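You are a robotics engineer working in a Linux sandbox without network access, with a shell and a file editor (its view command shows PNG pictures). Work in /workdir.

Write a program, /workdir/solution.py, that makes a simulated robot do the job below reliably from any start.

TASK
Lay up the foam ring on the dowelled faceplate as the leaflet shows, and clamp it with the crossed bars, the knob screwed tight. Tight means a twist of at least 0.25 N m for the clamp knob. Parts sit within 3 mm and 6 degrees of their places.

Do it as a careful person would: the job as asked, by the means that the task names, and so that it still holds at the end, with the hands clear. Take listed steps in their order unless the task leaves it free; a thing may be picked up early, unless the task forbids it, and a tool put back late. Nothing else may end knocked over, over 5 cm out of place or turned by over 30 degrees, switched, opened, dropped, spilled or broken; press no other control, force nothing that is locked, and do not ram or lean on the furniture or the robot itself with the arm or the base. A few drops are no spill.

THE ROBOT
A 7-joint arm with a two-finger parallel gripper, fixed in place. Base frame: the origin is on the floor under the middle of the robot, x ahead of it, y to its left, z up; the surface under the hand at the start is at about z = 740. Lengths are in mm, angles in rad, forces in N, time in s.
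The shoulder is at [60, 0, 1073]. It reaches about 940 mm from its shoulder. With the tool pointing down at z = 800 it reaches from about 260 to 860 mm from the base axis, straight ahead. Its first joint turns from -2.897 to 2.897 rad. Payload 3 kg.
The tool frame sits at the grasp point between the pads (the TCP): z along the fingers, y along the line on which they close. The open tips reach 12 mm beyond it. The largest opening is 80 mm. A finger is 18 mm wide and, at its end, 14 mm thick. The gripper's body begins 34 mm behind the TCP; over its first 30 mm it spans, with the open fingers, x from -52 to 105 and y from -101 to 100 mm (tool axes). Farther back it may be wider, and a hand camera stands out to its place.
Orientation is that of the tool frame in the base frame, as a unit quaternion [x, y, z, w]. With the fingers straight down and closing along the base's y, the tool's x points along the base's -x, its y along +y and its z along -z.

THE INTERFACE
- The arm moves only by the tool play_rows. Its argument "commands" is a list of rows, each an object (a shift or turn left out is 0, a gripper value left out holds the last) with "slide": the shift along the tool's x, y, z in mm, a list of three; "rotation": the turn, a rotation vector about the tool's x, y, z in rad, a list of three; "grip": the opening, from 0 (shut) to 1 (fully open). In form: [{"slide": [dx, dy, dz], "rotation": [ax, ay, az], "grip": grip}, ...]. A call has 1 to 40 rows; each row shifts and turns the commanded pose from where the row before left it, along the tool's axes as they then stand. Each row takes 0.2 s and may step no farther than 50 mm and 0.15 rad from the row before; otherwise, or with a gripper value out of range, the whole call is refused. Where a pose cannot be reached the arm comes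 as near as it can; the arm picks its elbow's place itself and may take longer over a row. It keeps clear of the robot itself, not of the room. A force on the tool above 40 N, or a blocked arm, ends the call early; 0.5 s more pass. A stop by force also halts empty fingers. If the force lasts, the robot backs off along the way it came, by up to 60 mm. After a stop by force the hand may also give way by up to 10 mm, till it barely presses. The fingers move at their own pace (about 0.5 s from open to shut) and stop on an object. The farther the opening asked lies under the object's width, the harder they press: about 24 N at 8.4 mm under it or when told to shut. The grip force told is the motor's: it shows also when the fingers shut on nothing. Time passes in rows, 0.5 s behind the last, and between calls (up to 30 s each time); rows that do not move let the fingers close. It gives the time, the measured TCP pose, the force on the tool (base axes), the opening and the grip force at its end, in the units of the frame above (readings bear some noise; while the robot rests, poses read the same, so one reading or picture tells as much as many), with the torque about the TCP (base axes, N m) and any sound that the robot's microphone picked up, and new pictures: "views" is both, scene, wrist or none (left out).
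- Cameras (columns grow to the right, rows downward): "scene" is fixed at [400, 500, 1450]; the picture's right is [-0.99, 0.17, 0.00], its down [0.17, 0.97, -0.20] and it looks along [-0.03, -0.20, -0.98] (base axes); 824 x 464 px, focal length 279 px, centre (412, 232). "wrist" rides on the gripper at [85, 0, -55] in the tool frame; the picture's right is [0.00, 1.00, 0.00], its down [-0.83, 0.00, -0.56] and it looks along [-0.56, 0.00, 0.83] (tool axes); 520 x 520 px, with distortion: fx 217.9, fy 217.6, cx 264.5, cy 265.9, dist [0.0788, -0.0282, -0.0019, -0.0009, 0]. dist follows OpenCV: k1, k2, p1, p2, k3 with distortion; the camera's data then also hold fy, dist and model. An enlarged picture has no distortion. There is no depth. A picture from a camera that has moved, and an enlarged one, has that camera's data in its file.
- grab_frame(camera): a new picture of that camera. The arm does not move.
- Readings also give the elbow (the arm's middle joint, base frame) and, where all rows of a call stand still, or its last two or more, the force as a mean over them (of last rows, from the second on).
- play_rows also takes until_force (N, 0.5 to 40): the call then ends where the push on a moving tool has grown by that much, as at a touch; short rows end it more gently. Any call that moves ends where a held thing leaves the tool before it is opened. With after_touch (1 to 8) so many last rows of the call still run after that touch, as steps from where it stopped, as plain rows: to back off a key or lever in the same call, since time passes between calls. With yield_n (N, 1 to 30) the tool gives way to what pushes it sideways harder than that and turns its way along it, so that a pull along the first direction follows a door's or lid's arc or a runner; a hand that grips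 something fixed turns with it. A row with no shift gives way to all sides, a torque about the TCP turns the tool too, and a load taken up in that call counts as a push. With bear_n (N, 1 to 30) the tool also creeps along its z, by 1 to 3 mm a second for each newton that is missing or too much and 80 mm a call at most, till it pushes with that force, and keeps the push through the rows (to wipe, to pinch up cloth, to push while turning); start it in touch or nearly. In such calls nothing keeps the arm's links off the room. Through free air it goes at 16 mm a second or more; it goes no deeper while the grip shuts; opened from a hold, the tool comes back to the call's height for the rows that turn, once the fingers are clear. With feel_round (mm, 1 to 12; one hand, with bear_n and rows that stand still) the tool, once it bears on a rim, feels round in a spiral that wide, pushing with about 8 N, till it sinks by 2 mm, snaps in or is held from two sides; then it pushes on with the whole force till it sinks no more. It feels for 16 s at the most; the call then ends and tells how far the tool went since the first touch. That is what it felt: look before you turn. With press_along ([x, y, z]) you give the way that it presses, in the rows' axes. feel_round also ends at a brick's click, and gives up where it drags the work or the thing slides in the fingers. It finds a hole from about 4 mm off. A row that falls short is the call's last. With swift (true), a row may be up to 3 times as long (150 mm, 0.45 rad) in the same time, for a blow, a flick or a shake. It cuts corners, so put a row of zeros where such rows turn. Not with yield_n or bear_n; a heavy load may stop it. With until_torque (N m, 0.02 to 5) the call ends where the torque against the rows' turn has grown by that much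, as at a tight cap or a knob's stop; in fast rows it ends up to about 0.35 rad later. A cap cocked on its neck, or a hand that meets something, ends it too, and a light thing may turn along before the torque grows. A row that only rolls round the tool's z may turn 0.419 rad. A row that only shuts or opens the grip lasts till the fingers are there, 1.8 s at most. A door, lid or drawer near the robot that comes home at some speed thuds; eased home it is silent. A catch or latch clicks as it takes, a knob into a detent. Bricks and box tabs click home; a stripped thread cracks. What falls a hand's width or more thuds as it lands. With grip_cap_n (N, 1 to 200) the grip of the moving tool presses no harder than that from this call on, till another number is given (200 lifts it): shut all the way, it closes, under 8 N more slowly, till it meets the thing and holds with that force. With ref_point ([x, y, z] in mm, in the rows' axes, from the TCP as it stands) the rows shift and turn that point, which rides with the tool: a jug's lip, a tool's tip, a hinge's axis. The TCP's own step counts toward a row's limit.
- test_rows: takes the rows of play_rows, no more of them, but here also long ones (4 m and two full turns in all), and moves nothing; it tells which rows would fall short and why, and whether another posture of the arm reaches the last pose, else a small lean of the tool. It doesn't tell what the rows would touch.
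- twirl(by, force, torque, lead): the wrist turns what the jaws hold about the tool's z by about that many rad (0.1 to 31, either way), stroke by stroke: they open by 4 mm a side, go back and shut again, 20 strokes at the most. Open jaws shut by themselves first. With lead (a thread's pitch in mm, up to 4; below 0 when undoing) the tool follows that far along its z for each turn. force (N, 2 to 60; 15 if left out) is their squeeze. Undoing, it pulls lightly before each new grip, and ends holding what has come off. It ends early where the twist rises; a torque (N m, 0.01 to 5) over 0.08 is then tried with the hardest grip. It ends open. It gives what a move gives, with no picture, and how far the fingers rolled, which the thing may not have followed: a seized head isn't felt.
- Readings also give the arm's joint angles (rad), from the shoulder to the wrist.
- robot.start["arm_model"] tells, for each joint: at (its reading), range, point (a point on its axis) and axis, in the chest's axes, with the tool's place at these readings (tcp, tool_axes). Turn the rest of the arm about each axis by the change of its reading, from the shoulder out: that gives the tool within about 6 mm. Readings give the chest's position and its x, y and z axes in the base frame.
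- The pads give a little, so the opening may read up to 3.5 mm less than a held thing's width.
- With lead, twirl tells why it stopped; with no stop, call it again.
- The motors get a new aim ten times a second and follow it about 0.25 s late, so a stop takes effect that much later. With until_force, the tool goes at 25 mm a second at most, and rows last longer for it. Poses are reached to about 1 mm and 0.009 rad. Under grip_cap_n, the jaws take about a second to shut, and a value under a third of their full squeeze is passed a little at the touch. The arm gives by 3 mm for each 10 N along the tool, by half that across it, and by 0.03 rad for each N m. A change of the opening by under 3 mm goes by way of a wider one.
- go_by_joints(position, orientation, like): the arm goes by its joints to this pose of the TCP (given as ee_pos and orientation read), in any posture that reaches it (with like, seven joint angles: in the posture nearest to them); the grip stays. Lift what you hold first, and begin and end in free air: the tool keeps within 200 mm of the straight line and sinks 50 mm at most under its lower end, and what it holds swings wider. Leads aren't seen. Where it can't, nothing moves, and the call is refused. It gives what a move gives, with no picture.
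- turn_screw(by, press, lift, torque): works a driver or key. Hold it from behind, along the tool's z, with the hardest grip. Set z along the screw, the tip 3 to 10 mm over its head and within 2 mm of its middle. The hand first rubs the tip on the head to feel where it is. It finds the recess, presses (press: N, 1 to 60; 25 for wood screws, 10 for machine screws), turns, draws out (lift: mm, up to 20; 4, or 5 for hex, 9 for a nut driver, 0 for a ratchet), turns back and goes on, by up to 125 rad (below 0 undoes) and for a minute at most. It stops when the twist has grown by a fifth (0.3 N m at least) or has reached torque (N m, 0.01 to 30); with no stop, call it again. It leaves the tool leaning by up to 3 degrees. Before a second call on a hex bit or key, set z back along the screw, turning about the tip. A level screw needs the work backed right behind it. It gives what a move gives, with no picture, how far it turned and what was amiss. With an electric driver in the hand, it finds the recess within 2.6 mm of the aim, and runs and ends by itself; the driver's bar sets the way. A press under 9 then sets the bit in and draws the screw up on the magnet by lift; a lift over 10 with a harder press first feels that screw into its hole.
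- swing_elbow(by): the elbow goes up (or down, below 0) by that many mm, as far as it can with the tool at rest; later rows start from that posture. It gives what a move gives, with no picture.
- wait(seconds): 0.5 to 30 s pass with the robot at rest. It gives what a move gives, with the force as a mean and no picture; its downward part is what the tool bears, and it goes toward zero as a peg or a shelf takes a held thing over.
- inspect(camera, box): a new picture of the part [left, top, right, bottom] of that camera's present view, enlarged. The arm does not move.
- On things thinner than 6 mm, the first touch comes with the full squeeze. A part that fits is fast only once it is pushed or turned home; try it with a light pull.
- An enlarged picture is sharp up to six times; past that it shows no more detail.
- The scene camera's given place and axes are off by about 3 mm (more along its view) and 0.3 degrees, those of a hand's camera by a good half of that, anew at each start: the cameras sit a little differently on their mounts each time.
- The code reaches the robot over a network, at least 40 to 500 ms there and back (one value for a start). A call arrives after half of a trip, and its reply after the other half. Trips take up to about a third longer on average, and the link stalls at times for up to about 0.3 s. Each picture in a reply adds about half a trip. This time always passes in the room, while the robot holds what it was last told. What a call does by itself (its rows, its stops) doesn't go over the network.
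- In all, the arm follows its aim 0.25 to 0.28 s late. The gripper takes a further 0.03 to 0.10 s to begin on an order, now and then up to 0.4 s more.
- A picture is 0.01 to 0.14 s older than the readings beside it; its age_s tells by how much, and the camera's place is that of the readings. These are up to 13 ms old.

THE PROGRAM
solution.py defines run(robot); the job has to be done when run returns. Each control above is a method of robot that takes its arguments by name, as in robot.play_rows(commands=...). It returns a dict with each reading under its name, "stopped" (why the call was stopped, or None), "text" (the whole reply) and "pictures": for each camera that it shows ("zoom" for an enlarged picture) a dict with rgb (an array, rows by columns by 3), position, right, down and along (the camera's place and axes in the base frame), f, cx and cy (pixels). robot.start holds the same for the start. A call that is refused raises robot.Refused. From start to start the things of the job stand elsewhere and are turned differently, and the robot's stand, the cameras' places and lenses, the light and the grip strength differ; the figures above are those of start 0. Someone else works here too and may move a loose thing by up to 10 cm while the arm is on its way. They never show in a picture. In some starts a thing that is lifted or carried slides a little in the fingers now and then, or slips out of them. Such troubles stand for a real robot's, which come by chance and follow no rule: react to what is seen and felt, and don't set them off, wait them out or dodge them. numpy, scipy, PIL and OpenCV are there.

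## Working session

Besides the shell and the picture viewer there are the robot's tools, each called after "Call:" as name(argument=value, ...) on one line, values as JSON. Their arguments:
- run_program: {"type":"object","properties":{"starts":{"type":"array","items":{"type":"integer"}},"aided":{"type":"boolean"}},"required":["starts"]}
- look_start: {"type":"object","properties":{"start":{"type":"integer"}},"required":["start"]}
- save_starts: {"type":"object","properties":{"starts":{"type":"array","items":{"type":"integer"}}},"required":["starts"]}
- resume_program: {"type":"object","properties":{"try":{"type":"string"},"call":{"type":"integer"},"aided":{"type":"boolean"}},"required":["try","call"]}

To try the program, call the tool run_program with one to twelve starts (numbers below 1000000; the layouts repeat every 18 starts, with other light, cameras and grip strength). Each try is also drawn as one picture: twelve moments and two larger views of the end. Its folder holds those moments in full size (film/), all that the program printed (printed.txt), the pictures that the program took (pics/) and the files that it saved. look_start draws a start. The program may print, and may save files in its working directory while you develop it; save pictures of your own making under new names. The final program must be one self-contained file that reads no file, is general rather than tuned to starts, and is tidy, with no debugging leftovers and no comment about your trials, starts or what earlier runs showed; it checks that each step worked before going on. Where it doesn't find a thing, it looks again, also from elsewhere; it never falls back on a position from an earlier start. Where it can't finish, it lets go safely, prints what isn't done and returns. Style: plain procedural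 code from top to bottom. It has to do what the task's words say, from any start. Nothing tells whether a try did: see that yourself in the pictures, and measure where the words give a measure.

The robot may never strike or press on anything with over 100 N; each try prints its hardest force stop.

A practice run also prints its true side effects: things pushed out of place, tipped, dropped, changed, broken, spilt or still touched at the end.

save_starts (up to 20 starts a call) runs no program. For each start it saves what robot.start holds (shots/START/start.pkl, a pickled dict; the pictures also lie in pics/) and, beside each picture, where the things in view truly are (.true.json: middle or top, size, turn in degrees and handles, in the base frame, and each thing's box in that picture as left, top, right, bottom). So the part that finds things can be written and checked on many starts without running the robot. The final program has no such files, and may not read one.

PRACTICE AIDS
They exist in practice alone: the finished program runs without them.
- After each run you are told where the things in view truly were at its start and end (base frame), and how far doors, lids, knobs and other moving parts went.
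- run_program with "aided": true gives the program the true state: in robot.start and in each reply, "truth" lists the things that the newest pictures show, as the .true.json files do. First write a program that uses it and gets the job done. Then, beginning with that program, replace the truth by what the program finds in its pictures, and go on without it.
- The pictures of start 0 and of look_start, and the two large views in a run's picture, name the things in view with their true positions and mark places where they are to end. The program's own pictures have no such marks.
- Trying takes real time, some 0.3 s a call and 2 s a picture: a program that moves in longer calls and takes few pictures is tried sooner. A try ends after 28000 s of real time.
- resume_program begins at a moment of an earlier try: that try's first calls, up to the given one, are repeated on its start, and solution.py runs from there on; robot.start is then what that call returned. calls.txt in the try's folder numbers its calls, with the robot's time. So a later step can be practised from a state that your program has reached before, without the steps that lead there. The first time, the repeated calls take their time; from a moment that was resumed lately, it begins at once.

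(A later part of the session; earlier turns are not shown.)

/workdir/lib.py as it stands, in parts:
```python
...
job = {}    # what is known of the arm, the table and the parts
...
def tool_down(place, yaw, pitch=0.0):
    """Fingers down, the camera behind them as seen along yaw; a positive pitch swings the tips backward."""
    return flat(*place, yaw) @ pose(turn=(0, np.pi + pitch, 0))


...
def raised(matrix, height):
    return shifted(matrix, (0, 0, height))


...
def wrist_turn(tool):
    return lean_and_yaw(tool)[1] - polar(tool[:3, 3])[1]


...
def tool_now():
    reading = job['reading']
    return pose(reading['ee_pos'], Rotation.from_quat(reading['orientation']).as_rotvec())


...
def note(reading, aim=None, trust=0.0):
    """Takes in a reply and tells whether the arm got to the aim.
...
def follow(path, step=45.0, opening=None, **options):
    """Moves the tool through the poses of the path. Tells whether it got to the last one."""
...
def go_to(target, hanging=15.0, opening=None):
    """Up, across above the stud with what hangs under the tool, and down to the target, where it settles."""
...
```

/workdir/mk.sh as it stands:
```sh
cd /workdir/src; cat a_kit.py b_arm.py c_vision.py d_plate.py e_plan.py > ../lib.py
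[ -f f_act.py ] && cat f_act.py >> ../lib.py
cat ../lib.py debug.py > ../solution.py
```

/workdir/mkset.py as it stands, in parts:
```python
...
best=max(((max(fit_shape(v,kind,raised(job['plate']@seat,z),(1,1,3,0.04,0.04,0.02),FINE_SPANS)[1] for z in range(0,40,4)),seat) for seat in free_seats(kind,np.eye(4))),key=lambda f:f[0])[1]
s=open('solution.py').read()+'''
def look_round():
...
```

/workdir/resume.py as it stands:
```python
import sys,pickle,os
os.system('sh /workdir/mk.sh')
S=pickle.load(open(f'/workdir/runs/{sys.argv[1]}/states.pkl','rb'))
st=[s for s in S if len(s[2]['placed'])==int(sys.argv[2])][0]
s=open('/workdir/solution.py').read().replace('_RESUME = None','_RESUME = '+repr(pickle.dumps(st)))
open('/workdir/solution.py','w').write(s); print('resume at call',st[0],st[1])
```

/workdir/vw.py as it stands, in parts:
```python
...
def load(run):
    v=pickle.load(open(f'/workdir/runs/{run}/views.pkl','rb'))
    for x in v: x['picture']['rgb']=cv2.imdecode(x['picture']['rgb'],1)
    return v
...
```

```bash
cd /workdir; for d in 050_start13 050_start7; do grep -n -m1 -B32 "NOT SEATED" runs/$d/log.txt | cut -c1-175; echo; done
```

```text
126- 112  192.4 creep True z 766.0 err [ 0.28 -0.72  0.46] rot [ 3.88 -2.22 -1.81] F [0.1, -0.6, 0.5]
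127- 113  193.7 creep True z 762.5 err [ 0.48  0.08 -0.04] rot [ 2.77 -0.56 -1.81] F [0.0, 0.4, -0.6]
128- 114  195.3 set_grip 0.0 -> 47.2
129- 115  195.3 VIEW 27 first_hold
130- 115  195.3   fit first_hold green met 1.00 [ 0.64  0.1  -0.  ] [ 0.    0.   -0.47] at [625.08  72.89 765.54]
131- 115  195.3   fit fit_held green met 1.00 [ 0.02  0.03 -0.08] [ 0.15  0.18 -0.04] at [625.1   72.91 765.47]
132- 115  195.3 first_hold misjudged [-0.03 -0.02  0.08]
133- 115  195.3 pick green True lean 0.00 turn 1.05 r 575
134- 118  202.2 VIEW 28 bring_onto_pins
135- 118  202.2   fit fit_held green met 0.51 [ 0.1   0.37 -1.56] [ 0.13 -0.26  0.49] at [361.47 453.78 891.26]
136- 118  202.2 fit_held SLID green shift [ 3.07 -0.27  1.87] turn [ 0.2  -0.2   2.17] met 0.98
137- 118  202.2   fit plate_in_place plate met 0.87 [-0.22 -0.38  0.  ] [ 0.    0.   -0.04] at [361.14 374.93 761.54]
138- 119  206.6 creep True z 885.2 err [0.45 0.25 0.26] rot [-3.42 -2.99  1.32] F [0.8, -0.7, -0.4]
139- 120  207.7 creep True z 881.9 err [-0.55 -0.15  0.96] rot [ 0.41  5.09 -0.67] F [0.3, -0.4, -0.3]
140- 121  208.6 creep True z 879.4 err [-0.35  0.35  0.46] rot [-1.37 -4.95 -0.67] F [-0.4, -0.2, -1.0]
141- 122  209.5 creep True z 878.2 err [-0.05  0.35  0.06] rot [ 0.45  3.09 -0.67] F [-0.2, 0.1, 0.1]
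142- 123  211.6 creep True z 869.3 err [-0.15  0.15 -0.64] rot [ 0.45  3.09 -0.67] F [0.4, 0.3, -0.3]
143- 124  214.1 creep True z 852.0 err [-0.15 -0.35 -0.44] rot [-5.47 -1.03  3.31] F [1.1, -2.7, -0.6]
144- 124  214.1 lower_onto_pins True green depth 23.9 z 852.0 err [-0.15  0.45 66.06] rot [-5.47 -1.03  3.31] F [1.1, -2.7, -0.6]
145- 125  215.2 set_grip 54.5 -> 54.4
146- 128  217.6 VIEW 29 seen_on_seat
147- 128  217.6   fit plate_in_place plate met 0.90 [-0.33 -0.11  0.  ] [0.   0.   0.03] at [360.87 375.04 761.54]
148- 128  217.6   fit seen_on_seat green met 0.34 [-0.63  0.74  0.54] [-0.21 -0.23  0.42] at [360.25 453.89 787.08]
149- 128  217.6 seen_on_seat UNSEEN
150- 131  224.5 VIEW 30 seen_on_seat
151- 131  224.5   fit plate_in_place plate met 0.81 [-0.45  0.21  0.  ] [ 0.    0.   -0.02] at [360.57 375.18 761.54]
152- 131  224.5   fit seen_on_seat green met 0.46 [-0.38  0.78 -0.87] [-0.87 -2.65  1.3 ] at [360.22 454.13 785.67]
153- 131  224.5 seen_on_seat UNSEEN
154- 133  229.9 VIEW 31 seen_on_seat
155- 133  229.9   fit plate_in_place plate met 0.87 [ 0.09 -0.12  0.  ] [0.   0.   0.01] at [361.18 375.33 761.54]
156- 133  229.9   fit seen_on_seat green met 0.35 [-0.82  0.14 -2.34] [ 0.06 -0.45  0.98] at [360.86 453.7  784.2 ]
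157- 133  229.9 seen_on_seat UNSEEN
158: 133  229.9 is_seated NOT SEATED

105-  97  195.5 creep True z 763.0 err [-0.84 -1.05  0.48] rot [ 3.89 -2.2   1.24] F [-0.1, 0.5, -0.2]
106-  98  197.2 set_grip 0.0 -> 47.4
107-  99  197.2 VIEW 24 first_hold
108-  99  197.2   fit first_hold green met 0.98 [ 0.14 -0.22  0.  ] [-0.    0.    0.47] at [ 362.58 -109.26  765.51]
109-  99  197.2   fit fit_held green met 0.98 [ 0.04  0.01 -0.05] [ 0.05  0.2  -0.03] at [ 362.58 -109.3   765.46]
110-  99  197.2 first_hold misjudged [-0.01 -0.04  0.05]
111-  99  197.2 pick green True lean 0.00 turn 0.26 r 323
112- 102  205.4 VIEW 25 bring_onto_pins
113- 102  205.4   fit fit_held green met 1.00 [ 0.62  0.86 -0.06] [-0.09  0.15 -0.07] at [474.27 319.25 888.49]
114- 102  205.4   fit plate_in_place plate met 0.80 [-0.12 -0.16  0.  ] [0.   0.   0.07] at [419.75 260.23 761.52]
115- 103  207.4 creep True z 881.2 err [-0.69  2.24 -1.78] rot [-3.54  1.84  1.55] F [-0.2, 0.3, 0.2]
116- 104  208.6 creep True z 878.6 err [-0.29  0.64 -0.38] rot [-1.7   1.07 -1.07] F [-0.5, 0.5, 0.6]
117- 105  209.7 creep True z 876.9 err [-0.99 -0.56 -0.08] rot [-1.69  1.06  1.54] F [1.1, -0.1, 0.1]
118- 106  210.8 creep True z 876.3 err [-0.79  0.04  0.12] rot [ 5.68 -2.03  1.53] F [0.1, -0.2, -0.7]
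119- 107  211.8 creep True z 876.2 err [-0.59  0.04  0.62] rot [-2.47 -0.78  1.54] F [0.7, 0.1, -0.4]
120- 108  212.8 creep True z 876.1 err [-0.39 -0.06 -0.08] rot [-2.49 -0.77 -9.22] F [0.8, 0.2, -0.6]
121- 109  215.1 creep True z 866.7 err [ 0.21 -0.46 -1.28] rot [ 3.84 -1.25  3.38] F [-0.6, 0.3, -0.2]
122- 110  217.6 creep True z 851.6 err [-0.35  0.08 -0.88] rot [-4.62  4.46 -1.07] F [-1.2, -0.2, -1.4]
123- 110  217.6 lower_onto_pins True green depth 22.4 z 851.6 err [ 0.21  0.64 67.62] rot [-4.62  4.46 -1.07] F [-1.2, -0.2, -1.4]
124- 111  218.8 set_grip 54.5 -> 54.2
125- 114  221.4 VIEW 26 seen_on_seat
126- 114  221.4   fit plate_in_place plate met 0.90 [-0.2   0.04  0.  ] [ 0.    0.   -0.02] at [419.67 260.43 761.52]
127- 114  221.4   fit seen_on_seat green met 0.35 [-0.61  1.34  0.5 ] [-0.67  0.26  0.96] at [474.51 316.86 787.02]
128- 114  221.4 seen_on_seat UNSEEN
129- 117  227.8 VIEW 27 seen_on_seat
130- 117  227.8   fit plate_in_place plate met 0.93 [-0.06 -0.1   0.  ] [ 0.    0.   -0.07] at [419.81 260.29 761.52]
131- 117  227.8   fit seen_on_seat green met 0.33 [ 0.93 -1.78 -4.1 ] [ 0.38 -0.5  -0.52] at [477.8  315.74 782.41]
132- 117  227.8 seen_on_seat UNSEEN
133- 119  233.5 VIEW 28 seen_on_seat
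134- 119  233.5   fit plate_in_place plate met 0.89 [-0.04  0.12  0.  ] [ 0.    0.   -0.04] at [419.83 260.51 761.52]
135- 119  233.5   fit seen_on_seat green met 0.35 [-0.63 -0.16 -0.64] [-0.24  0.13  0.2 ] at [475.55 315.79 785.87]
136- 119  233.5 seen_on_seat UNSEEN
137: 119  233.5 is_seated NOT SEATED
```

```bash
cd /workdir; python3 - <<'E'
import glob,re,collections
tot=collections.Counter(); hang=collections.Counter()
for f in sorted(glob.glob('runs/0[2-5]*/log.txt')):
    src=open(f.replace('log.txt','solution.py')).read()
    prov='PROVOKE' in src or 'hook_hang' in src
    L=[l for l in open(f) if '  fit ' not in l]
    n=collections.Counter(); cur=[]
    for l in L:
        cur.append(l)
        m=re.search(r'do_step (\w+) (\w+)',l)
        if m:
            k=m[1]; n[k]+=1
            if k in('green','cream','pink') and (not prov or k=='green') and f>='runs/027':
                tot[(k,n[k])]+=1
                if any('NOT SEATED' in c for c in cur):
                    hang[(k,n[k])]+=1
                    print(f,k,n[k],m[2],sum('NOT SEATED' in c for c in cur), any('SLID' in c for c in cur))
            cur=[]
for k in sorted(tot): print(k,tot[k],hang[k])
E
```

```text
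runs/033_start108/log.txt green 4 False 5 False
runs/033_start111/log.txt cream 2 True 1 False
runs/033_start114/log.txt green 4 True 3 False
runs/036_start0/log.txt green 4 True 1 False
runs/043_start126/log.txt green 4 True 1 False
runs/044_start129/log.txt green 4 True 1 False
runs/045_start133/log.txt green 2 True 1 True
runs/050_start13/log.txt green 4 True 1 True
runs/050_start7/log.txt green 3 True 1 False
('cream', 1) 21 0
('cream', 2) 21 1
('cream', 3) 21 0
('cream', 4) 21 0
('green', 1) 45 0
('green', 2) 45 1
('green', 3) 45 1
('green', 4) 45 6
('pink', 1) 21 0
('pink', 2) 21 0
('pink', 3) 21 0
('pink', 4) 21 0
```

```bash
cd /workdir; cp -r src src_bak11; sh mk.sh; cp lib.py solution.py; cat lint.py; python3 lint.py; awk 'length>120' solution.py | wc -l; grep -n -iE "truth|debug|trial|start[0-9 ]|open\(" solution.py | head; wc -l solution.py; md5sum solution.py
```

```text
import ast,re,sys
s=open('lib.py').read(); t=ast.parse(s)
for i,l in enumerate(s.split('\n'),1):
    if len(l)>120: print(i,len(l),l.strip()[:60])
    if l!=l.rstrip(): print('trailing',i)
names=[]
for n in t.body:
    if isinstance(n,ast.FunctionDef): names.append(n.name)
    if isinstance(n,ast.Assign):
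        for g in n.targets: names+=[x.id for x in ast.walk(g) if isinstance(x,ast.Name) and isinstance(x.ctx,ast.Store)]
loads=[x.id for x in ast.walk(t) if isinstance(x,ast.Name) and isinstance(x.ctx,ast.Load)]
print('unused',[n for n in names if n not in loads and n!='run'])
import builtins
top=set(names)|{'np','cv2','itertools','ndimage','KDTree','Rotation'}|set(dir(builtins))
for f in t.body:
    if isinstance(f,ast.FunctionDef):
        st={x.id for x in ast.walk(f) if isinstance(x,ast.Name) and isinstance(x.ctx,ast.Store)}|{a.arg for x in ast.walk(f) if isinstance(x,ast.arguments) for a in x.args+([x.kwarg] if x.kwarg else [])}|{x.name for x in ast.walk(f) if isinstance(x,(ast.FunctionDef,ast.ExceptHandler)) and x is not f and x.name}
        ld={x.id for x in ast.walk(f) if isinstance(x,ast.Name) and isinstance(x.ctx,ast.Load)}
        if st-ld-{'_'}: print(f.name,'unused local',st-ld-{'_'})
        if ld-st-top: print(f.name,'undefined',ld-st-top)
        if st&set(names): print(f.name,'shadows',st&set(names))
print(len(s.split('\n')),'lines')
unused []
1833 lines
0
407:    axes = [(start @ pose(turn=turn * i / count))[:3, :3] for i in range(count)]
1254:    """The start and the rising shift of a push that tips a segment or bar from its edge onto its bottom, or None."""
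1832 solution.py
4fc22712b3ad523198fbd89b773710e9  solution.py
```

Call:
run_program(starts=[138,139,140,141,142,143,144,145,146,147,148,149])

```text
start 138: the program ran to its end; ended at 1341 s after 702 calls; force stops 0; side effects: none; picture: runs/051_start138/film.png
truly, at the start (base frame, mm): green foam segment middle [488.0, -336.0, 752.0], turned -91.0 degrees; green foam segment middle [580.0, -532.0, 752.0], turned -88.0 degrees; green foam segment middle [-47.0, -354.0, 752.0], turned 90.0 degrees; green foam segment middle [136.0, -522.0, 752.0], turned 88.0 degrees; cream foam segment middle [593.0, -353.0, 752.0], turned -96.0 degrees; cream foam segment middle [662.0, -535.0, 752.0], turned -92.0 degrees; cream foam segment middle [129.0, -321.0, 752.0], turned 92.0 degrees; cream foam segment middle [40.0, -535.0, 752.0], turned 89.0 degrees; pink foam segment middle [825.0, -405.0, 752.0], turned -86.0 degrees; pink foam segment middle [496.0, -535.0, 752.0], turned -92.0 degrees; pink foam segment middle [41.0, -345.0, 752.0], turned 91.0 degrees; pink foam segment middle [-51.0, -576.0, 752.0], turned -77.0 degrees; centre prop middle [413.0, -650.0, 777.0], turned 174.0 degrees; plain clamp bar middle [743.0, -471.0, 750.0], turned -88.0 degrees; blue clamp bar middle [-200.0, -404.0, 750.0], turned -164.0 degrees; thick washer middle [397.0, -583.0, 745.0], turned 106.0 degrees
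truly, at the end (base frame, mm): green foam segment middle [255.0, -366.0, 774.0], turned 45.0 degrees; green foam segment middle [364.0, -366.0, 774.0], turned -45.0 degrees; green foam segment middle [255.0, -474.0, 774.0], turned 135.0 degrees; green foam segment middle [364.0, -475.0, 774.0], turned -135.0 degrees; cream foam segment middle [385.0, -421.0, 799.0], turned -89.0 degrees; cream foam segment middle [309.0, -345.0, 799.0], turned 0.0 degrees; cream foam segment middle [310.0, -495.0, 799.0], turned -180.0 degrees; cream foam segment middle [235.0, -421.0, 799.0], turned 90.0 degrees; pink foam segment middle [258.0, -471.0, 824.0], turned 135.0 degrees; pink foam segment middle [361.0, -368.0, 824.0], turned -45.0 degrees; pink foam segment middle [362.0, -472.0, 824.0], turned -135.0 degrees; pink foam segment middle [258.0, -368.0, 824.0], turned 45.0 degrees; plain clamp bar middle [311.0, -420.0, 847.0], turned 180.0 degrees; blue clamp bar middle [311.0, -419.0, 847.0], turned 90.0 degrees; thick washer middle [309.0, -420.0, 862.0], turned -21.0 degrees; clamp knob middle [310.0, -420.0, 881.0], turned 69.0 degrees
The ring is laid up and clamped tight.

start 139: the program ran to its end; ended at 828 s after 403 calls; force stops 0; side effects: none; picture: runs/051_start139/film.png
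truly, at the start (base frame, mm): green foam segment middle [172.0, 444.0, 752.0], turned 50.0 degrees; green foam segment middle [247.0, 650.0, 752.0], turned 45.0 degrees; green foam segment middle [622.0, 73.0, 752.0], turned -113.0 degrees; green foam segment middle [574.0, 335.0, 752.0], turned -127.0 degrees; cream foam segment middle [42.0, 505.0, 752.0], turned 129.0 degrees; cream foam segment middle [101.0, 628.0, 752.0], turned 43.0 degrees; cream foam segment middle [439.0, 211.0, 752.0], turned -134.0 degrees; cream foam segment middle [681.0, 289.0, 752.0], turned -133.0 degrees; pink foam segment middle [23.0, 785.0, 752.0], turned 47.0 degrees; pink foam segment middle [310.0, 579.0, 752.0], turned 40.0 degrees; pink foam segment middle [489.0, 127.0, 752.0], turned -138.0 degrees; pink foam segment middle [780.0, 221.0, 752.0], turned 50.0 degrees; centre prop middle [336.0, 744.0, 777.0], turned 87.0 degrees; plain clamp bar middle [67.0, 696.0, 750.0], turned 45.0 degrees; blue clamp bar middle [773.0, 25.0, 750.0], turned -152.0 degrees; thick washer middle [432.0, 539.0, 745.0], turned -174.0 degrees
truly, at the end (base frame, mm): green foam segment middle [283.0, 374.0, 774.0], turned 90.0 degrees; green foam segment middle [360.0, 297.0, 774.0], turned 180.0 degrees; green foam segment middle [438.0, 374.0, 774.0], turned -90.0 degrees; green foam segment middle [362.0, 451.0, 774.0], turned 0.0 degrees; cream foam segment middle [308.0, 427.0, 799.0], turned 45.0 degrees; cream foam segment middle [307.0, 321.0, 799.0], turned 135.0 degrees; cream foam segment middle [414.0, 321.0, 799.0], turned -135.0 degrees; cream foam segment middle [414.0, 427.0, 799.0], turned -46.0 degrees; pink foam segment middle [288.0, 375.0, 824.0], turned 90.0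 degrees; pink foam segment middle [360.0, 301.0, 824.0], turned 180.0 degrees; pink foam segment middle [434.0, 374.0, 824.0], turned -90.0 degrees; pink foam segment middle [361.0, 447.0, 824.0], turned 0.0 degrees; centre prop middle [361.0, 374.0, 799.0], turned 178.0 degrees; plain clamp bar middle [361.0, 374.0, 847.0], turned 135.0 degrees; blue clamp bar middle [361.0, 375.0, 847.0], turned -135.0 degrees; thick washer middle [361.0, 375.0, 862.0], turned 51.0 degrees
The ring is laid up and clamped tight.

start 140: the program ran to its end; ended at 791 s after 396 calls; force stops 0; side effects: none; picture: runs/051_start140/film.png
truly, at the start (base frame, mm): green foam segment middle [332.0, 441.0, 752.0], turned 8.0 degrees; green foam segment middle [635.0, 586.0, 752.0], turned 14.0 degrees; green foam segment middle [372.0, -192.0, 752.0], turned 172.0 degrees; green foam segment middle [523.0, 77.0, 752.0], turned -179.0 degrees; cream foam segment middle [349.0, 541.0, 752.0], turned 2.0 degrees; cream foam segment middle [442.0, 790.0, 752.0], turned 11.0 degrees; cream foam segment middle [346.0, 71.0, 752.0], turned -167.0 degrees; cream foam segment middle [535.0, -10.0, 752.0], turned 179.0 degrees; pink foam segment middle [346.0, 625.0, 752.0], turned 4.0 degrees; pink foam segment middle [545.0, 476.0, 752.0], turned -9.0 degrees; pink foam segment middle [357.0, -31.0, 752.0], turned -172.0 degrees; pink foam segment middle [598.0, -104.0, 752.0], turned 169.0 degrees; centre prop middle [674.0, 1.0, 777.0], turned 117.0 degrees; plain clamp bar middle [474.0, 694.0, 750.0], turned -1.0 degrees; blue clamp bar middle [598.0, -241.0, 750.0], turned -148.0 degrees; thick washer middle [602.0, 201.0, 745.0], turned -126.0 degrees
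truly, at the end (base frame, mm): green foam segment middle [365.0, 205.0, 774.0], turned 135.0 degrees; green foam segment middle [365.0, 315.0, 774.0], turned 45.0 degrees; green foam segment middle [474.0, 314.0, 774.0], turned -45.0 degrees; green foam segment middle [474.0, 205.0, 774.0], turned -135.0 degrees; cream foam segment middle [420.0, 336.0, 799.0], turned 0.0 degrees; cream foam segment middle [420.0, 185.0, 799.0], turned -180.0 degrees; cream foam segment middle [495.0, 259.0, 799.0], turned -90.0 degrees; cream foam segment middle [345.0, 260.0, 799.0], turned 90.0 degrees; pink foam segment middle [368.0, 312.0, 824.0], turned 45.0 degrees; pink foam segment middle [368.0, 208.0, 824.0], turned 135.0 degrees; pink foam segment middle [472.0, 208.0, 824.0], turned -135.0 degrees; pink foam segment middle [472.0, 312.0, 824.0], turned -45.0 degrees; centre prop middle [421.0, 259.0, 799.0], turned -153.0 degrees; plain clamp bar middle [420.0, 260.0, 847.0], turned -90.0 degrees; blue clamp bar middle [420.0, 260.0, 847.0], turned -180.0 degrees; thick washer middle [420.0, 260.0, 862.0], turned -171.0 degrees
The ring is laid up and clamped tight.

start 141: the program ran to its end; ended at 1191 s after 536 calls; force stops 0; side effects: none; picture: runs/051_start141/film.png
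truly, at the start (base frame, mm): green foam segment middle [326.0, 438.0, 752.0], turned 3.0 degrees; green foam segment middle [544.0, 527.0, 752.0], turned -4.0 degrees; green foam segment middle [377.0, -173.0, 752.0], turned 85.0 degrees; green foam segment middle [536.0, 84.0, 752.0], turned -178.0 degrees; cream foam segment middle [356.0, 539.0, 752.0], turned 4.0 degrees; cream foam segment middle [597.0, 631.0, 752.0], turned -17.0 degrees; cream foam segment middle [359.0, 79.0, 752.0], turned 169.0 degrees; cream foam segment middle [537.0, -19.0, 752.0], turned 179.0 degrees; pink foam segment middle [333.0, 631.0, 752.0], turned 3.0 degrees; pink foam segment middle [520.0, 443.0, 752.0], turned 1.0 degrees; pink foam segment middle [325.0, -22.0, 752.0], turned 175.0 degrees; pink foam segment middle [591.0, -104.0, 752.0], turned -172.0 degrees; centre prop middle [586.0, 349.0, 777.0], turned -179.0 degrees; plain clamp bar middle [393.0, 702.0, 750.0], turned -179.0 degrees; blue clamp bar middle [485.0, -257.0, 750.0], turned 67.0 degrees; thick washer middle [616.0, 291.0, 745.0], turned -129.0 degrees
truly, at the end (base frame, mm): green foam segment middle [365.0, 205.0, 774.0], turned 135.0 degrees; green foam segment middle [474.0, 314.0, 774.0], turned -45.0 degrees; green foam segment middle [365.0, 315.0, 774.0], turned 45.0 degrees; green foam segment middle [474.0, 205.0, 774.0], turned -135.0 degrees; cream foam segment middle [420.0, 336.0, 799.0], turned 0.0 degrees; cream foam segment middle [494.0, 260.0, 799.0], turned -90.0 degrees; cream foam segment middle [420.0, 184.0, 799.0], turned 180.0 degrees; cream foam segment middle [345.0, 261.0, 799.0], turned 89.0 degrees; pink foam segment middle [368.0, 312.0, 824.0], turned 45.0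 degrees; pink foam segment middle [368.0, 208.0, 824.0], turned 135.0 degrees; pink foam segment middle [471.0, 208.0, 824.0], turned -135.0 degrees; pink foam segment middle [472.0, 312.0, 824.0], turned -45.0 degrees; centre prop middle [420.0, 260.0, 799.0], turned -89.0 degrees; plain clamp bar middle [420.0, 260.0, 847.0], turned -90.0 degrees; blue clamp bar middle [420.0, 260.0, 847.0], turned 0.0 degrees; thick washer middle [420.0, 259.0, 862.0], turned 101.0 degrees
The ring is laid up and clamped tight.

start 142: the program ran to its end; ended at 1317 s after 554 calls; force stops 0; side effects: none; picture: runs/051_start142/film.png
truly, at the start (base frame, mm): green foam segment middle [615.0, 150.0, 752.0], turned -47.0 degrees; green foam segment middle [814.0, 66.0, 752.0], turned -44.0 degrees; green foam segment middle [246.0, -245.0, 752.0], turned 134.0 degrees; green foam segment middle [505.0, -258.0, 752.0], turned 138.0 degrees; cream foam segment middle [693.0, 198.0, 752.0], turned -43.0 degrees; cream foam segment middle [886.0, 125.0, 752.0], turned -45.0 degrees; cream foam segment middle [385.0, -129.0, 752.0], turned 145.0 degrees; cream foam segment middle [426.0, -309.0, 752.0], turned 131.0 degrees; pink foam segment middle [746.0, 258.0, 752.0], turned -47.0 degrees; pink foam segment middle [778.0, -22.0, 752.0], turned -52.0 degrees; pink foam segment middle [313.0, -182.0, 752.0], turned 136.0 degrees; pink foam segment middle [397.0, -458.0, 752.0], turned 113.0 degrees; centre prop middle [724.0, -97.0, 777.0], turned -138.0 degrees; plain clamp bar middle [903.0, 243.0, 750.0], turned -64.0 degrees; blue clamp bar middle [162.0, -350.0, 750.0], turned -90.0 degrees; thick washer middle [636.0, -176.0, 745.0],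 turned 134.0 degrees
truly, at the end (base frame, mm): green foam segment middle [474.0, -43.0, 774.0], turned 90.0 degrees; green foam segment middle [552.0, 35.0, 774.0], turned 0.0 degrees; green foam segment middle [551.0, -120.0, 774.0], turned 180.0 degrees; green foam segment middle [629.0, -42.0, 774.0], turned -90.0 degrees; cream foam segment middle [499.0, -95.0, 799.0], turned 135.0 degrees; cream foam segment middle [498.0, 11.0, 799.0], turned 45.0 degrees; cream foam segment middle [604.0, 11.0, 799.0], turned -45.0 degrees; cream foam segment middle [605.0, -96.0, 799.0], turned -135.0 degrees; pink foam segment middle [478.0, -42.0, 824.0], turned 90.0 degrees; pink foam segment middle [551.0, 31.0, 824.0], turned 0.0 degrees; pink foam segment middle [552.0, -115.0, 824.0], turned -180.0 degrees; pink foam segment middle [625.0, -42.0, 824.0], turned -90.0 degrees; centre prop middle [551.0, -42.0, 799.0], turned -142.0 degrees; plain clamp bar middle [552.0, -43.0, 847.0], turned -135.0 degrees; blue clamp bar middle [551.0, -43.0, 847.0], turned 135.0 degrees; thick washer middle [552.0, -42.0, 862.0], turned 39.0 degrees
The ring is laid up and clamped tight.

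start 143: the program ran to its end; ended at 1146 s after 503 calls; force stops 0; side effects: none; picture: runs/051_start143/film.png
truly, at the start (base frame, mm): green foam segment middle [251.0, 367.0, 752.0], turned 46.0 degrees; green foam segment middle [320.0, 578.0, 752.0], turned 43.0 degrees; green foam segment middle [691.0, 4.0, 752.0], turned -150.0 degrees; green foam segment middle [647.0, 251.0, 752.0], turned -136.0 degrees; cream foam segment middle [191.0, 445.0, 752.0], turned 47.0 degrees; cream foam segment middle [282.0, 725.0, 752.0], turned 152.0 degrees; cream foam segment middle [513.0, 134.0, 752.0], turned -140.0 degrees; cream foam segment middle [704.0, 188.0, 752.0], turned -134.0 degrees; pink foam segment middle [134.0, 509.0, 752.0], turned 49.0 degrees; pink foam segment middle [401.0, 507.0, 752.0], turned 44.0 degrees; pink foam segment middle [571.0, 65.0, 752.0], turned -134.0 degrees; pink foam segment middle [800.0, 144.0, 752.0], turned -148.0 degrees; centre prop middle [577.0, 454.0, 777.0], turned -36.0 degrees; plain clamp bar middle [63.0, 661.0, 750.0], turned -66.0 degrees; blue clamp bar middle [804.0, -30.0, 750.0], turned 38.0 degrees; thick washer middle [405.0, 676.0, 745.0], turned -148.0 degrees
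truly, at the end (base frame, mm): green foam segment middle [354.0, 304.0, 774.0], turned 90.0 degrees; green foam segment middle [431.0, 380.0, 774.0], turned 0.0 degrees; green foam segment middle [432.0, 227.0, 774.0], turned -180.0 degrees; green foam segment middle [508.0, 305.0, 774.0], turned -90.0 degrees; cream foam segment middle [378.0, 357.0, 799.0], turned 45.0 degrees; cream foam segment middle [379.0, 251.0, 799.0], turned 135.0 degrees; cream foam segment middle [484.0, 357.0, 799.0], turned -45.0 degrees; cream foam segment middle [484.0, 252.0, 799.0], turned -135.0 degrees; pink foam segment middle [432.0, 377.0, 824.0], turned 0.0 degrees; pink foam segment middle [358.0, 304.0, 824.0], turned 90.0 degrees; pink foam segment middle [505.0, 304.0, 824.0], turned -90.0 degrees; pink foam segment middle [431.0, 231.0, 824.0], turned -180.0 degrees; centre prop middle [432.0, 304.0, 799.0], turned 54.0 degrees; plain clamp bar middle [431.0, 304.0, 847.0], turned -45.0 degrees; blue clamp bar middle [431.0, 304.0, 847.0], turned 45.0 degrees; thick washer middle [432.0, 303.0, 862.0], turned -58.0 degrees
The ring is laid up and clamped tight.

start 144: the program ran to its end; ended at 954 s after 413 calls; force stops 0; side effects: none; picture: runs/051_start144/film.png
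truly, at the start (base frame, mm): green foam segment middle [352.0, 443.0, 752.0], turned 0.0 degrees; green foam segment middle [553.0, 540.0, 752.0], turned -1.0 degrees; green foam segment middle [310.0, -194.0, 752.0], turned 85.0 degrees; green foam segment middle [538.0, 75.0, 752.0], turned -179.0 degrees; cream foam segment middle [350.0, 530.0, 752.0], turned 2.0 degrees; cream foam segment middle [559.0, 643.0, 752.0], turned -13.0 degrees; cream foam segment middle [361.0, 90.0, 752.0], turned 179.0 degrees; cream foam segment middle [535.0, -10.0, 752.0], turned 179.0 degrees; pink foam segment middle [367.0, 639.0, 752.0], turned -17.0 degrees; pink foam segment middle [530.0, 436.0, 752.0], turned 3.0 degrees; pink foam segment middle [369.0, -9.0, 752.0], turned 176.0 degrees; pink foam segment middle [449.0, -88.0, 752.0], turned 178.0 degrees; centre prop middle [673.0, 355.0, 777.0], turned -169.0 degrees; plain clamp bar middle [414.0, 787.0, 750.0], turned -176.0 degrees; blue clamp bar middle [573.0, -245.0, 750.0], turned -82.0 degrees; thick washer middle [584.0, 148.0, 745.0], turned -115.0 degrees
truly, at the end (base frame, mm): green foam segment middle [365.0, 206.0, 774.0], turned 135.0 degrees; green foam segment middle [475.0, 314.0, 774.0], turned -45.0 degrees; green foam segment middle [365.0, 315.0, 774.0], turned 45.0 degrees; green foam segment middle [474.0, 205.0, 774.0], turned -135.0 degrees; cream foam segment middle [420.0, 185.0, 799.0], turned -180.0 degrees; cream foam segment middle [345.0, 260.0, 799.0], turned 90.0 degrees; cream foam segment middle [421.0, 335.0, 799.0], turned 0.0 degrees; cream foam segment middle [495.0, 260.0, 799.0], turned -90.0 degrees; pink foam segment middle [368.0, 208.0, 824.0], turned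 135.0 degrees; pink foam segment middle [472.0, 312.0, 824.0], turned -45.0 degrees; pink foam segment middle [368.0, 312.0, 824.0], turned 45.0 degrees; pink foam segment middle [471.0, 208.0, 824.0], turned -135.0 degrees; centre prop middle [421.0, 260.0, 799.0], turned -79.0 degrees; plain clamp bar middle [420.0, 261.0, 847.0], turned 90.0 degrees; blue clamp bar middle [421.0, 260.0, 847.0], turned 180.0 degrees; thick washer middle [420.0, 259.0, 862.0], turned -161.0 degrees
The ring is laid up and clamped tight.

start 145: the program ran to its end; ended at 759 s after 399 calls; force stops 0; side effects: none; picture: runs/051_start145/film.png
truly, at the start (base frame, mm): green foam segment middle [172.0, 521.0, 752.0], turned 57.0 degrees; green foam segment middle [265.0, 745.0, 752.0], turned 41.0 degrees; green foam segment middle [573.0, 154.0, 752.0], turned -138.0 degrees; green foam segment middle [581.0, 401.0, 752.0], turned -136.0 degrees; cream foam segment middle [120.0, 608.0, 752.0], turned 44.0 degrees; cream foam segment middle [148.0, 790.0, 752.0], turned -112.0 degrees; cream foam segment middle [445.0, 279.0, 752.0], turned -144.0 degrees; cream foam segment middle [684.0, 342.0, 752.0], turned 74.0 degrees; pink foam segment middle [27.0, 639.0, 752.0], turned 50.0 degrees; pink foam segment middle [323.0, 658.0, 752.0], turned 48.0 degrees; pink foam segment middle [495.0, 198.0, 752.0], turned -135.0 degrees; pink foam segment middle [797.0, 113.0, 752.0], turned 43.0 degrees; centre prop middle [494.0, 632.0, 777.0], turned 64.0 degrees; plain clamp bar middle [-75.0, 762.0, 750.0], turned -71.0 degrees; blue clamp bar middle [682.0, 152.0, 750.0], turned 45.0 degrees; thick washer middle [449.0, 581.0, 745.0], turned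 -96.0 degrees
truly, at the end (base frame, mm): green foam segment middle [283.0, 446.0, 774.0], turned 90.0 degrees; green foam segment middle [360.0, 523.0, 774.0], turned 0.0 degrees; green foam segment middle [438.0, 445.0, 774.0], turned -90.0 degrees; green foam segment middle [361.0, 369.0, 774.0], turned -180.0 degrees; cream foam segment middle [414.0, 392.0, 799.0], turned -135.0 degrees; cream foam segment middle [307.0, 393.0, 799.0], turned 135.0 degrees; cream foam segment middle [414.0, 499.0, 799.0], turned -45.0 degrees; cream foam segment middle [307.0, 499.0, 799.0], turned 45.0 degrees; pink foam segment middle [288.0, 446.0, 824.0], turned 90.0 degrees; pink foam segment middle [360.0, 518.0, 824.0], turned 0.0 degrees; pink foam segment middle [434.0, 445.0, 824.0], turned -90.0 degrees; pink foam segment middle [361.0, 372.0, 824.0], turned -180.0 degrees; centre prop middle [361.0, 445.0, 799.0], turned 158.0 degrees; plain clamp bar middle [360.0, 445.0, 847.0], turned -45.0 degrees; blue clamp bar middle [361.0, 445.0, 847.0], turned 45.0 degrees; thick washer middle [361.0, 446.0, 862.0], turned 128.0 degrees
The ring is laid up and clamped tight.

start 146: the program ran to its end; ended at 913 s after 438 calls; force stops 0; side effects: none; picture: runs/051_start146/film.png
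truly, at the start (base frame, mm): green foam segment middle [598.0, 43.0, 752.0], turned -47.0 degrees; green foam segment middle [800.0, -58.0, 752.0], turned -46.0 degrees; green foam segment middle [234.0, -383.0, 752.0], turned 134.0 degrees; green foam segment middle [454.0, -353.0, 752.0], turned 134.0 degrees; cream foam segment middle [655.0, 124.0, 752.0], turned -44.0 degrees; cream foam segment middle [846.0, 30.0, 752.0], turned 140.0 degrees; cream foam segment middle [340.0, -222.0, 752.0], turned 132.0 degrees; cream foam segment middle [397.0, -418.0, 752.0], turned 135.0 degrees; pink foam segment middle [884.0, 257.0, 752.0], turned 140.0 degrees; pink foam segment middle [729.0, -126.0, 752.0], turned -47.0 degrees; pink foam segment middle [277.0, -288.0, 752.0], turned 136.0 degrees; pink foam segment middle [341.0, -621.0, 752.0], turned 19.0 degrees; centre prop middle [671.0, -287.0, 777.0], turned -141.0 degrees; plain clamp bar middle [842.0, 139.0, 750.0], turned -44.0 degrees; blue clamp bar middle [110.0, -474.0, 750.0], turned 95.0 degrees; thick washer middle [486.0, -531.0, 745.0], turned 17.0 degrees
truly, at the end (base frame, mm): green foam segment middle [439.0, -148.0, 774.0], turned 90.0 degrees; green foam segment middle [516.0, -71.0, 774.0], turned 0.0 degrees; green foam segment middle [517.0, -225.0, 774.0], turned -180.0 degrees; green foam segment middle [593.0, -149.0, 774.0], turned -90.0 degrees; cream foam segment middle [569.0, -96.0, 799.0], turned -45.0 degrees; cream foam segment middle [464.0, -95.0, 799.0], turned 45.0 degrees; cream foam segment middle [569.0, -202.0, 799.0], turned -136.0 degrees; cream foam segment middle [463.0, -201.0, 799.0], turned 135.0 degrees; pink foam segment middle [589.0, -148.0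, 824.0], turned -90.0 degrees; pink foam segment middle [517.0, -76.0, 824.0], turned 0.0 degrees; pink foam segment middle [516.0, -222.0, 824.0], turned 180.0 degrees; pink foam segment middle [443.0, -148.0, 824.0], turned 90.0 degrees; centre prop middle [516.0, -149.0, 799.0], turned -140.0 degrees; plain clamp bar middle [516.0, -149.0, 847.0], turned -135.0 degrees; blue clamp bar middle [517.0, -149.0, 847.0], turned -45.0 degrees; thick washer middle [515.0, -148.0, 862.0], turned 61.0 degrees
The ring is laid up and clamped tight.

start 147: the program ran to its end; ended at 808 s after 409 calls; force stops 0; side effects: none; picture: runs/051_start147/film.png
truly, at the start (base frame, mm): green foam segment middle [295.0, 503.0, 752.0], turned -2.0 degrees; green foam segment middle [480.0, 577.0, 752.0], turned 1.0 degrees; green foam segment middle [393.0, -212.0, 752.0], turned 155.0 degrees; green foam segment middle [519.0, 126.0, 752.0], turned 178.0 degrees; cream foam segment middle [292.0, 618.0, 752.0], turned -19.0 degrees; cream foam segment middle [485.0, 662.0, 752.0], turned -2.0 degrees; cream foam segment middle [315.0, 136.0, 752.0], turned -174.0 degrees; cream foam segment middle [525.0, 35.0, 752.0], turned 0.0 degrees; pink foam segment middle [343.0, 819.0, 752.0], turned 2.0 degrees; pink foam segment middle [496.0, 487.0, 752.0], turned -5.0 degrees; pink foam segment middle [308.0, 17.0, 752.0], turned 158.0 degrees; pink foam segment middle [537.0, -50.0, 752.0], turned -174.0 degrees; centre prop middle [605.0, 492.0, 777.0], turned -3.0 degrees; plain clamp bar middle [473.0, 727.0, 750.0], turned -1.0 degrees; blue clamp bar middle [336.0, -113.0, 750.0], turned 0.0 degrees; thick washer middle [575.0, 381.0, 745.0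], turned -171.0 degrees
truly, at the end (base frame, mm): green foam segment middle [316.0, 364.0, 774.0], turned 45.0 degrees; green foam segment middle [424.0, 364.0, 774.0], turned -46.0 degrees; green foam segment middle [424.0, 255.0, 774.0], turned -135.0 degrees; green foam segment middle [316.0, 255.0, 774.0], turned 135.0 degrees; cream foam segment middle [370.0, 235.0, 799.0], turned -180.0 degrees; cream foam segment middle [295.0, 310.0, 799.0], turned 90.0 degrees; cream foam segment middle [370.0, 385.0, 799.0], turned 0.0 degrees; cream foam segment middle [445.0, 310.0, 799.0], turned -90.0 degrees; pink foam segment middle [318.0, 362.0, 824.0], turned 45.0 degrees; pink foam segment middle [318.0, 258.0, 824.0], turned 135.0 degrees; pink foam segment middle [422.0, 258.0, 824.0], turned -135.0 degrees; pink foam segment middle [422.0, 362.0, 824.0], turned -45.0 degrees; centre prop middle [369.0, 310.0, 799.0], turned 88.0 degrees; plain clamp bar middle [370.0, 310.0, 847.0], turned -90.0 degrees; blue clamp bar middle [370.0, 309.0, 847.0], turned 0.0 degrees; thick washer middle [370.0, 309.0, 862.0], turned -81.0 degrees
The ring is laid up and clamped tight.

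start 148: the program ran to its end; ended at 410 s after 197 calls; force stops 0; side effects: none; picture: runs/051_start148/film.png
truly, at the start (base frame, mm): green foam segment middle [399.0, 451.0, 752.0], turned -3.0 degrees; green foam segment middle [650.0, 545.0, 752.0], turned 13.0 degrees; green foam segment middle [400.0, -94.0, 752.0], turned -179.0 degrees; green foam segment middle [590.0, 42.0, 752.0], turned 178.0 degrees; cream foam segment middle [417.0, 538.0, 752.0], turned 0.0 degrees; cream foam segment middle [656.0, 651.0, 752.0], turned -4.0 degrees; cream foam segment middle [392.0, 83.0, 752.0], turned 178.0 degrees; cream foam segment middle [589.0, -41.0, 752.0], turned 178.0 degrees; pink foam segment middle [455.0, 636.0, 752.0], turned 5.0 degrees; pink foam segment middle [585.0, 433.0, 752.0], turned 3.0 degrees; pink foam segment middle [415.0, -13.0, 752.0], turned -177.0 degrees; pink foam segment middle [595.0, -172.0, 752.0], turned -95.0 degrees; centre prop middle [661.0, 237.0, 777.0], turned -92.0 degrees; plain clamp bar middle [421.0, 726.0, 750.0], turned -166.0 degrees; blue clamp bar middle [425.0, -240.0, 750.0], turned 75.0 degrees; thick washer middle [712.0, 93.0, 745.0], turned -18.0 degrees
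truly, at the end (base frame, mm): green foam segment middle [415.0, 205.0, 774.0], turned 135.0 degrees; green foam segment middle [415.0, 315.0, 774.0], turned 45.0 degrees; green foam segment middle [524.0, 205.0, 774.0], turned -135.0 degrees; green foam segment middle [525.0, 315.0, 774.0], turned -45.0 degrees; cream foam segment middle [417.0, 538.0, 752.0], turned 0.0 degrees; cream foam segment middle [656.0, 651.0, 752.0], turned -4.0 degrees; cream foam segment middle [395.0, 260.0, 799.0], turned 90.0 degrees; cream foam segment middle [470.0, 335.0, 799.0], turned -1.0 degrees; pink foam segment middle [455.0, 636.0, 752.0], turned 5.0 degrees; pink foam segment middle [585.0, 433.0, 752.0], turned 3.0 degrees; pink foam segment middle [415.0, -13.0, 752.0], turned -177.0 degrees; pink foam segment middle [595.0, -172.0, 752.0], turned -95.0 degrees; centre prop middle [470.0, 261.0, 799.0], turned -48.0 degrees; plain clamp bar middle [421.0, 726.0, 750.0], turned -166.0 degrees; blue clamp bar middle [425.0, -240.0, 750.0], turned 75.0 degrees; thick washer middle [712.0, 93.0, 745.0], turned -18.0 degrees
Not done: cream, cream, pink, pink, pink, pink, plain, blue, washer, knob

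start 149: the program ran to its end; ended at 806 s after 401 calls; force stops 0; side effects: none; picture: runs/051_start149/film.png
truly, at the start (base frame, mm): green foam segment middle [413.0, 376.0, 752.0], turned 0.0 degrees; green foam segment middle [594.0, 497.0, 752.0], turned 0.0 degrees; green foam segment middle [479.0, -168.0, 752.0], turned 15.0 degrees; green foam segment middle [591.0, 24.0, 752.0], turned 180.0 degrees; cream foam segment middle [402.0, 491.0, 752.0], turned -174.0 degrees; cream foam segment middle [653.0, 588.0, 752.0], turned 6.0 degrees; cream foam segment middle [395.0, 29.0, 752.0], turned 179.0 degrees; cream foam segment middle [588.0, -65.0, 752.0], turned 177.0 degrees; pink foam segment middle [460.0, 727.0, 752.0], turned -161.0 degrees; pink foam segment middle [582.0, 401.0, 752.0], turned -3.0 degrees; pink foam segment middle [415.0, -59.0, 752.0], turned 175.0 degrees; pink foam segment middle [755.0, -73.0, 752.0], turned 17.0 degrees; centre prop middle [703.0, 213.0, 777.0], turned 162.0 degrees; plain clamp bar middle [419.0, 633.0, 750.0], turned 4.0 degrees; blue clamp bar middle [528.0, -285.0, 750.0], turned 163.0 degrees; thick washer middle [711.0, 105.0, 745.0], turned -112.0 degrees
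truly, at the end (base frame, mm): green foam segment middle [416.0, 264.0, 774.0], turned 45.0 degrees; green foam segment middle [525.0, 155.0, 774.0], turned -135.0 degrees; green foam segment middle [415.0, 155.0, 774.0], turned 135.0 degrees; green foam segment middle [524.0, 264.0, 774.0], turned -45.0 degrees; cream foam segment middle [469.0, 285.0, 799.0], turned 0.0 degrees; cream foam segment middle [395.0, 210.0, 799.0], turned 90.0 degrees; cream foam segment middle [545.0, 210.0, 799.0], turned -90.0 degrees; cream foam segment middle [470.0, 135.0, 799.0], turned -180.0 degrees; pink foam segment middle [418.0, 262.0, 824.0], turned 45.0 degrees; pink foam segment middle [522.0, 262.0, 824.0], turned -45.0 degrees; pink foam segment middle [521.0, 158.0, 824.0], turned -135.0 degrees; pink foam segment middle [419.0, 159.0, 824.0], turned 135.0 degrees; centre prop middle [469.0, 210.0, 799.0], turned -109.0 degrees; plain clamp bar middle [470.0, 210.0, 847.0], turned 90.0 degrees; blue clamp bar middle [470.0, 211.0, 847.0], turned 180.0 degrees; thick washer middle [471.0, 210.0, 862.0], turned -67.0 degrees
The ring is laid up and clamped tight.
```

```bash
cd /workdir; cp solution.py final_v2.py; tail -22 runs/051_start148/calls.txt; ls runs/051_start148/pics | tail -24
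```

```text
176 352.1 s wait
177 353.2 s play_rows
178 355.8 s wait
179 357.0 s play_rows
180 359.4 s wait
181 360.7 s play_rows
182 363.1 s wait
183 364.3 s play_rows
184 366.7 s wait
185 367.9 s play_rows
186 370.3 s wait
187 371.5 s play_rows
188 373.9 s wait
189 375.2 s play_rows
190 377.6 s wait
191 382.0 s play_rows
192 384.5 s wait
193 390.1 s play_rows
194 392.4 s wait
195 398.8 s play_rows
196 401.2 s wait
197 409.3 s play_rows
134_zoom.json
134_zoom.png
140_zoom.json
140_zoom.png
143_zoom.json
143_zoom.png
154_zoom.json
154_zoom.png
158_zoom.json
158_zoom.png
164_zoom.json
164_zoom.png
167_zoom.json
167_zoom.png
178_zoom.json
178_zoom.png
181_zoom.json
181_zoom.png
187_zoom.json
187_zoom.png
190_zoom.json
190_zoom.png
200_zoom.json
200_zoom.png
```

View /workdir/runs/051_start148/film.png

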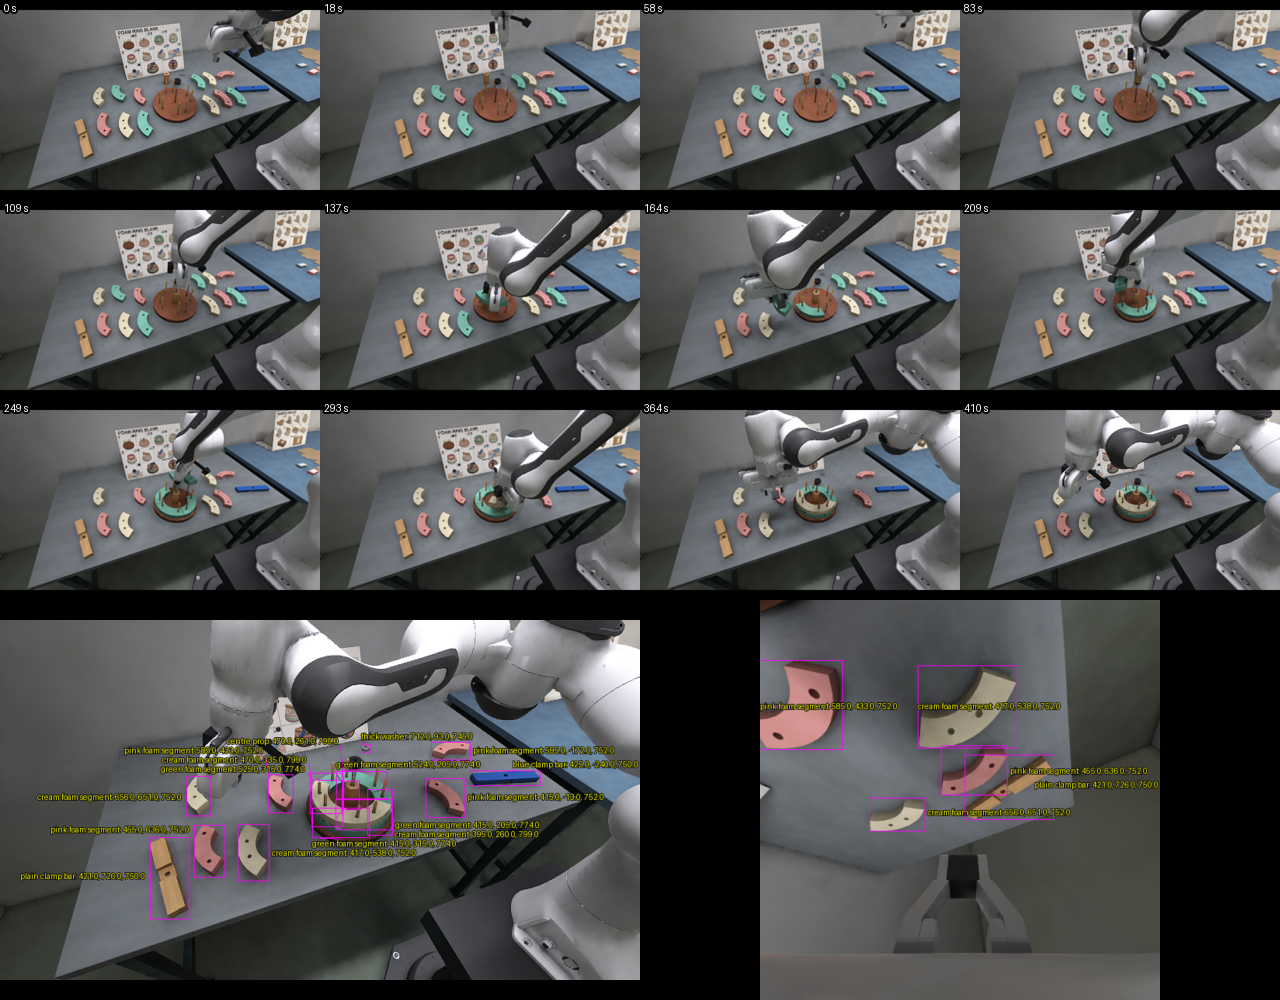

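```bash
cd /workdir; sed -n 160,178p runs/051_start148/calls.txt; ls runs/051_start148/film; python3 - <<'E'
import pickle,glob
f=sorted(glob.glob('/workdir/shots/*/start.pkl'))[0]
s=pickle.load(open(f,'rb'))
print(s.keys())
import pprint; pprint.pprint(s['arm_model'])
E
cat mkres.sh; cat runs/051_start148/pics/200_zoom.json
```

```text
160 325.1 s inspect
161 327.0 s play_rows
162 328.3 s play_rows
163 329.5 s play_rows
164 331.7 s play_rows
165 334.1 s play_rows
166 335.7 s play_rows
167 337.0 s play_rows
168 338.5 s play_rows
169 339.0 s inspect
170 340.4 s play_rows
171 342.4 s play_rows
172 344.9 s wait
173 346.0 s play_rows
174 348.4 s wait
175 349.6 s play_rows
176 352.1 s wait
177 353.2 s play_rows
178 355.8 s wait
00_0s.png
01_18s.png
02_58s.png
03_83s.png
04_109s.png
05_137s.png
06_164s.png
07_209s.png
08_249s.png
09_293s.png
10_364s.png
11_410s.png
dict_keys(['stopped', 'text', 't', 'ee_pos', 'orientation', 'force', 'ft_torque', 'opening', 'grip_force', 'joint angles', 'elbow', 'chest position', 'chest axes', 'pictures', 'arm_model'])
{'at': [1.08821, -0.43127, 0.0199, 2.58501, 0.00995, 0.98786, 1.10078],
 'axis': [[0.0, 0.0, 1.0],
          [-0.8858, 0.4641, 0.0],
          [-0.194, -0.3703, 0.9084],
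          [-0.894, 0.448, -0.0083],
          [0.3781, 0.7443, -0.5505],
          [-0.8915, 0.4529, 0.0],
          [0.0, 0.0, -1.0]],
 'point': [[60.0, 0.0, 0.0],
           [60.0, 0.0, 0.0],
           [-1.3, -117.0, 287.1],
           [32.0, -49.9, 321.5],
           [197.1, 276.8, 179.0],
           [197.1, 276.8, 179.0],
           [236.9, 355.3, 72.0]],
 'range': [[-2.86234, 2.86234],
           [-1.72788, 1.72788],
           [-2.86234, 2.86234],
           [0.10472, 3.03687],
           [-2.86234, 2.86234],
           [-0.57596, 3.12414],
           [-3.64774, 2.07694]],
 'slides': [False, False, False, False, False, False, False],
 'tcp': [236.9, 355.3, -28.0],
 'tool_axes': [[-1.0, 0.0001, 0.0], [0.0001, 1.0, 0.0], [0.0, 0.0, -1.0]]}
python3 /workdir/resume.py $1 $2; sed -i "s/^_DROP, _STOP = .*/_DROP, _STOP = $3, ${4:-99}/" /workdir/solution.py
{"position": [396.6, 355.0, 973.3], "right": [0.1354, 0.9908, 0.0051], "down": [0.8217, -0.1152, 0.5581], "along": [0.5536, -0.0714, -0.8297], "f": 214.9, "cx": 264.6, "cy": 264.6, "age_s": 0.066}
```

View /workdir/runs/051_start148/film/10_364s.png

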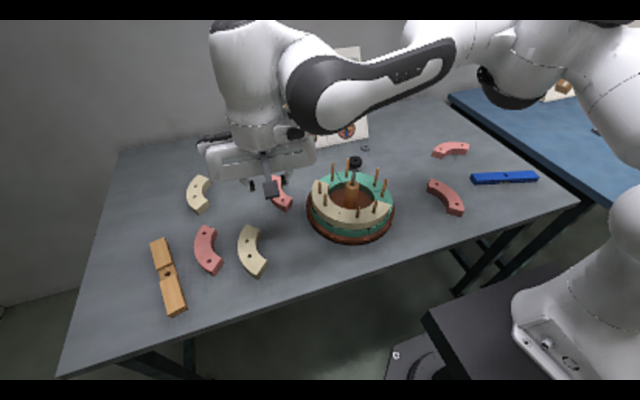

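```bash
cd /workdir; cp lib.py solution.py; cat >> solution.py <<'E'

def run(robot):
    np.set_printoptions(precision=2, suppress=True, linewidth=200)
    def show(tag, r):
        print(tag, r['ee_pos'], r['orientation'], r['joint angles'], r['elbow'], r['stopped'])
    job.update(robot=robot, table=740.0)
    note(robot.start); show('start', robot.start)
    print('turn', wrist_turn(tool_now()))
    for dz in (40, -40):
        print(follow([raised(job['aim'], dz)])); show('dz', job['reading'])
    target = tool_down((417, 538, 930), 0.9)
    print(go_to(target)); show('goto', job['reading']); print(job['reading']['text'][:900])
    for by in (150, 150, 150):
        try:
            r = robot.swing_elbow(by=by); note(r); show('swing', r)
        except robot.Refused as e:
            print('refused', e)
    print(go_to(target)); show('goto', job['reading'])
E
```

```text
(no output)
```

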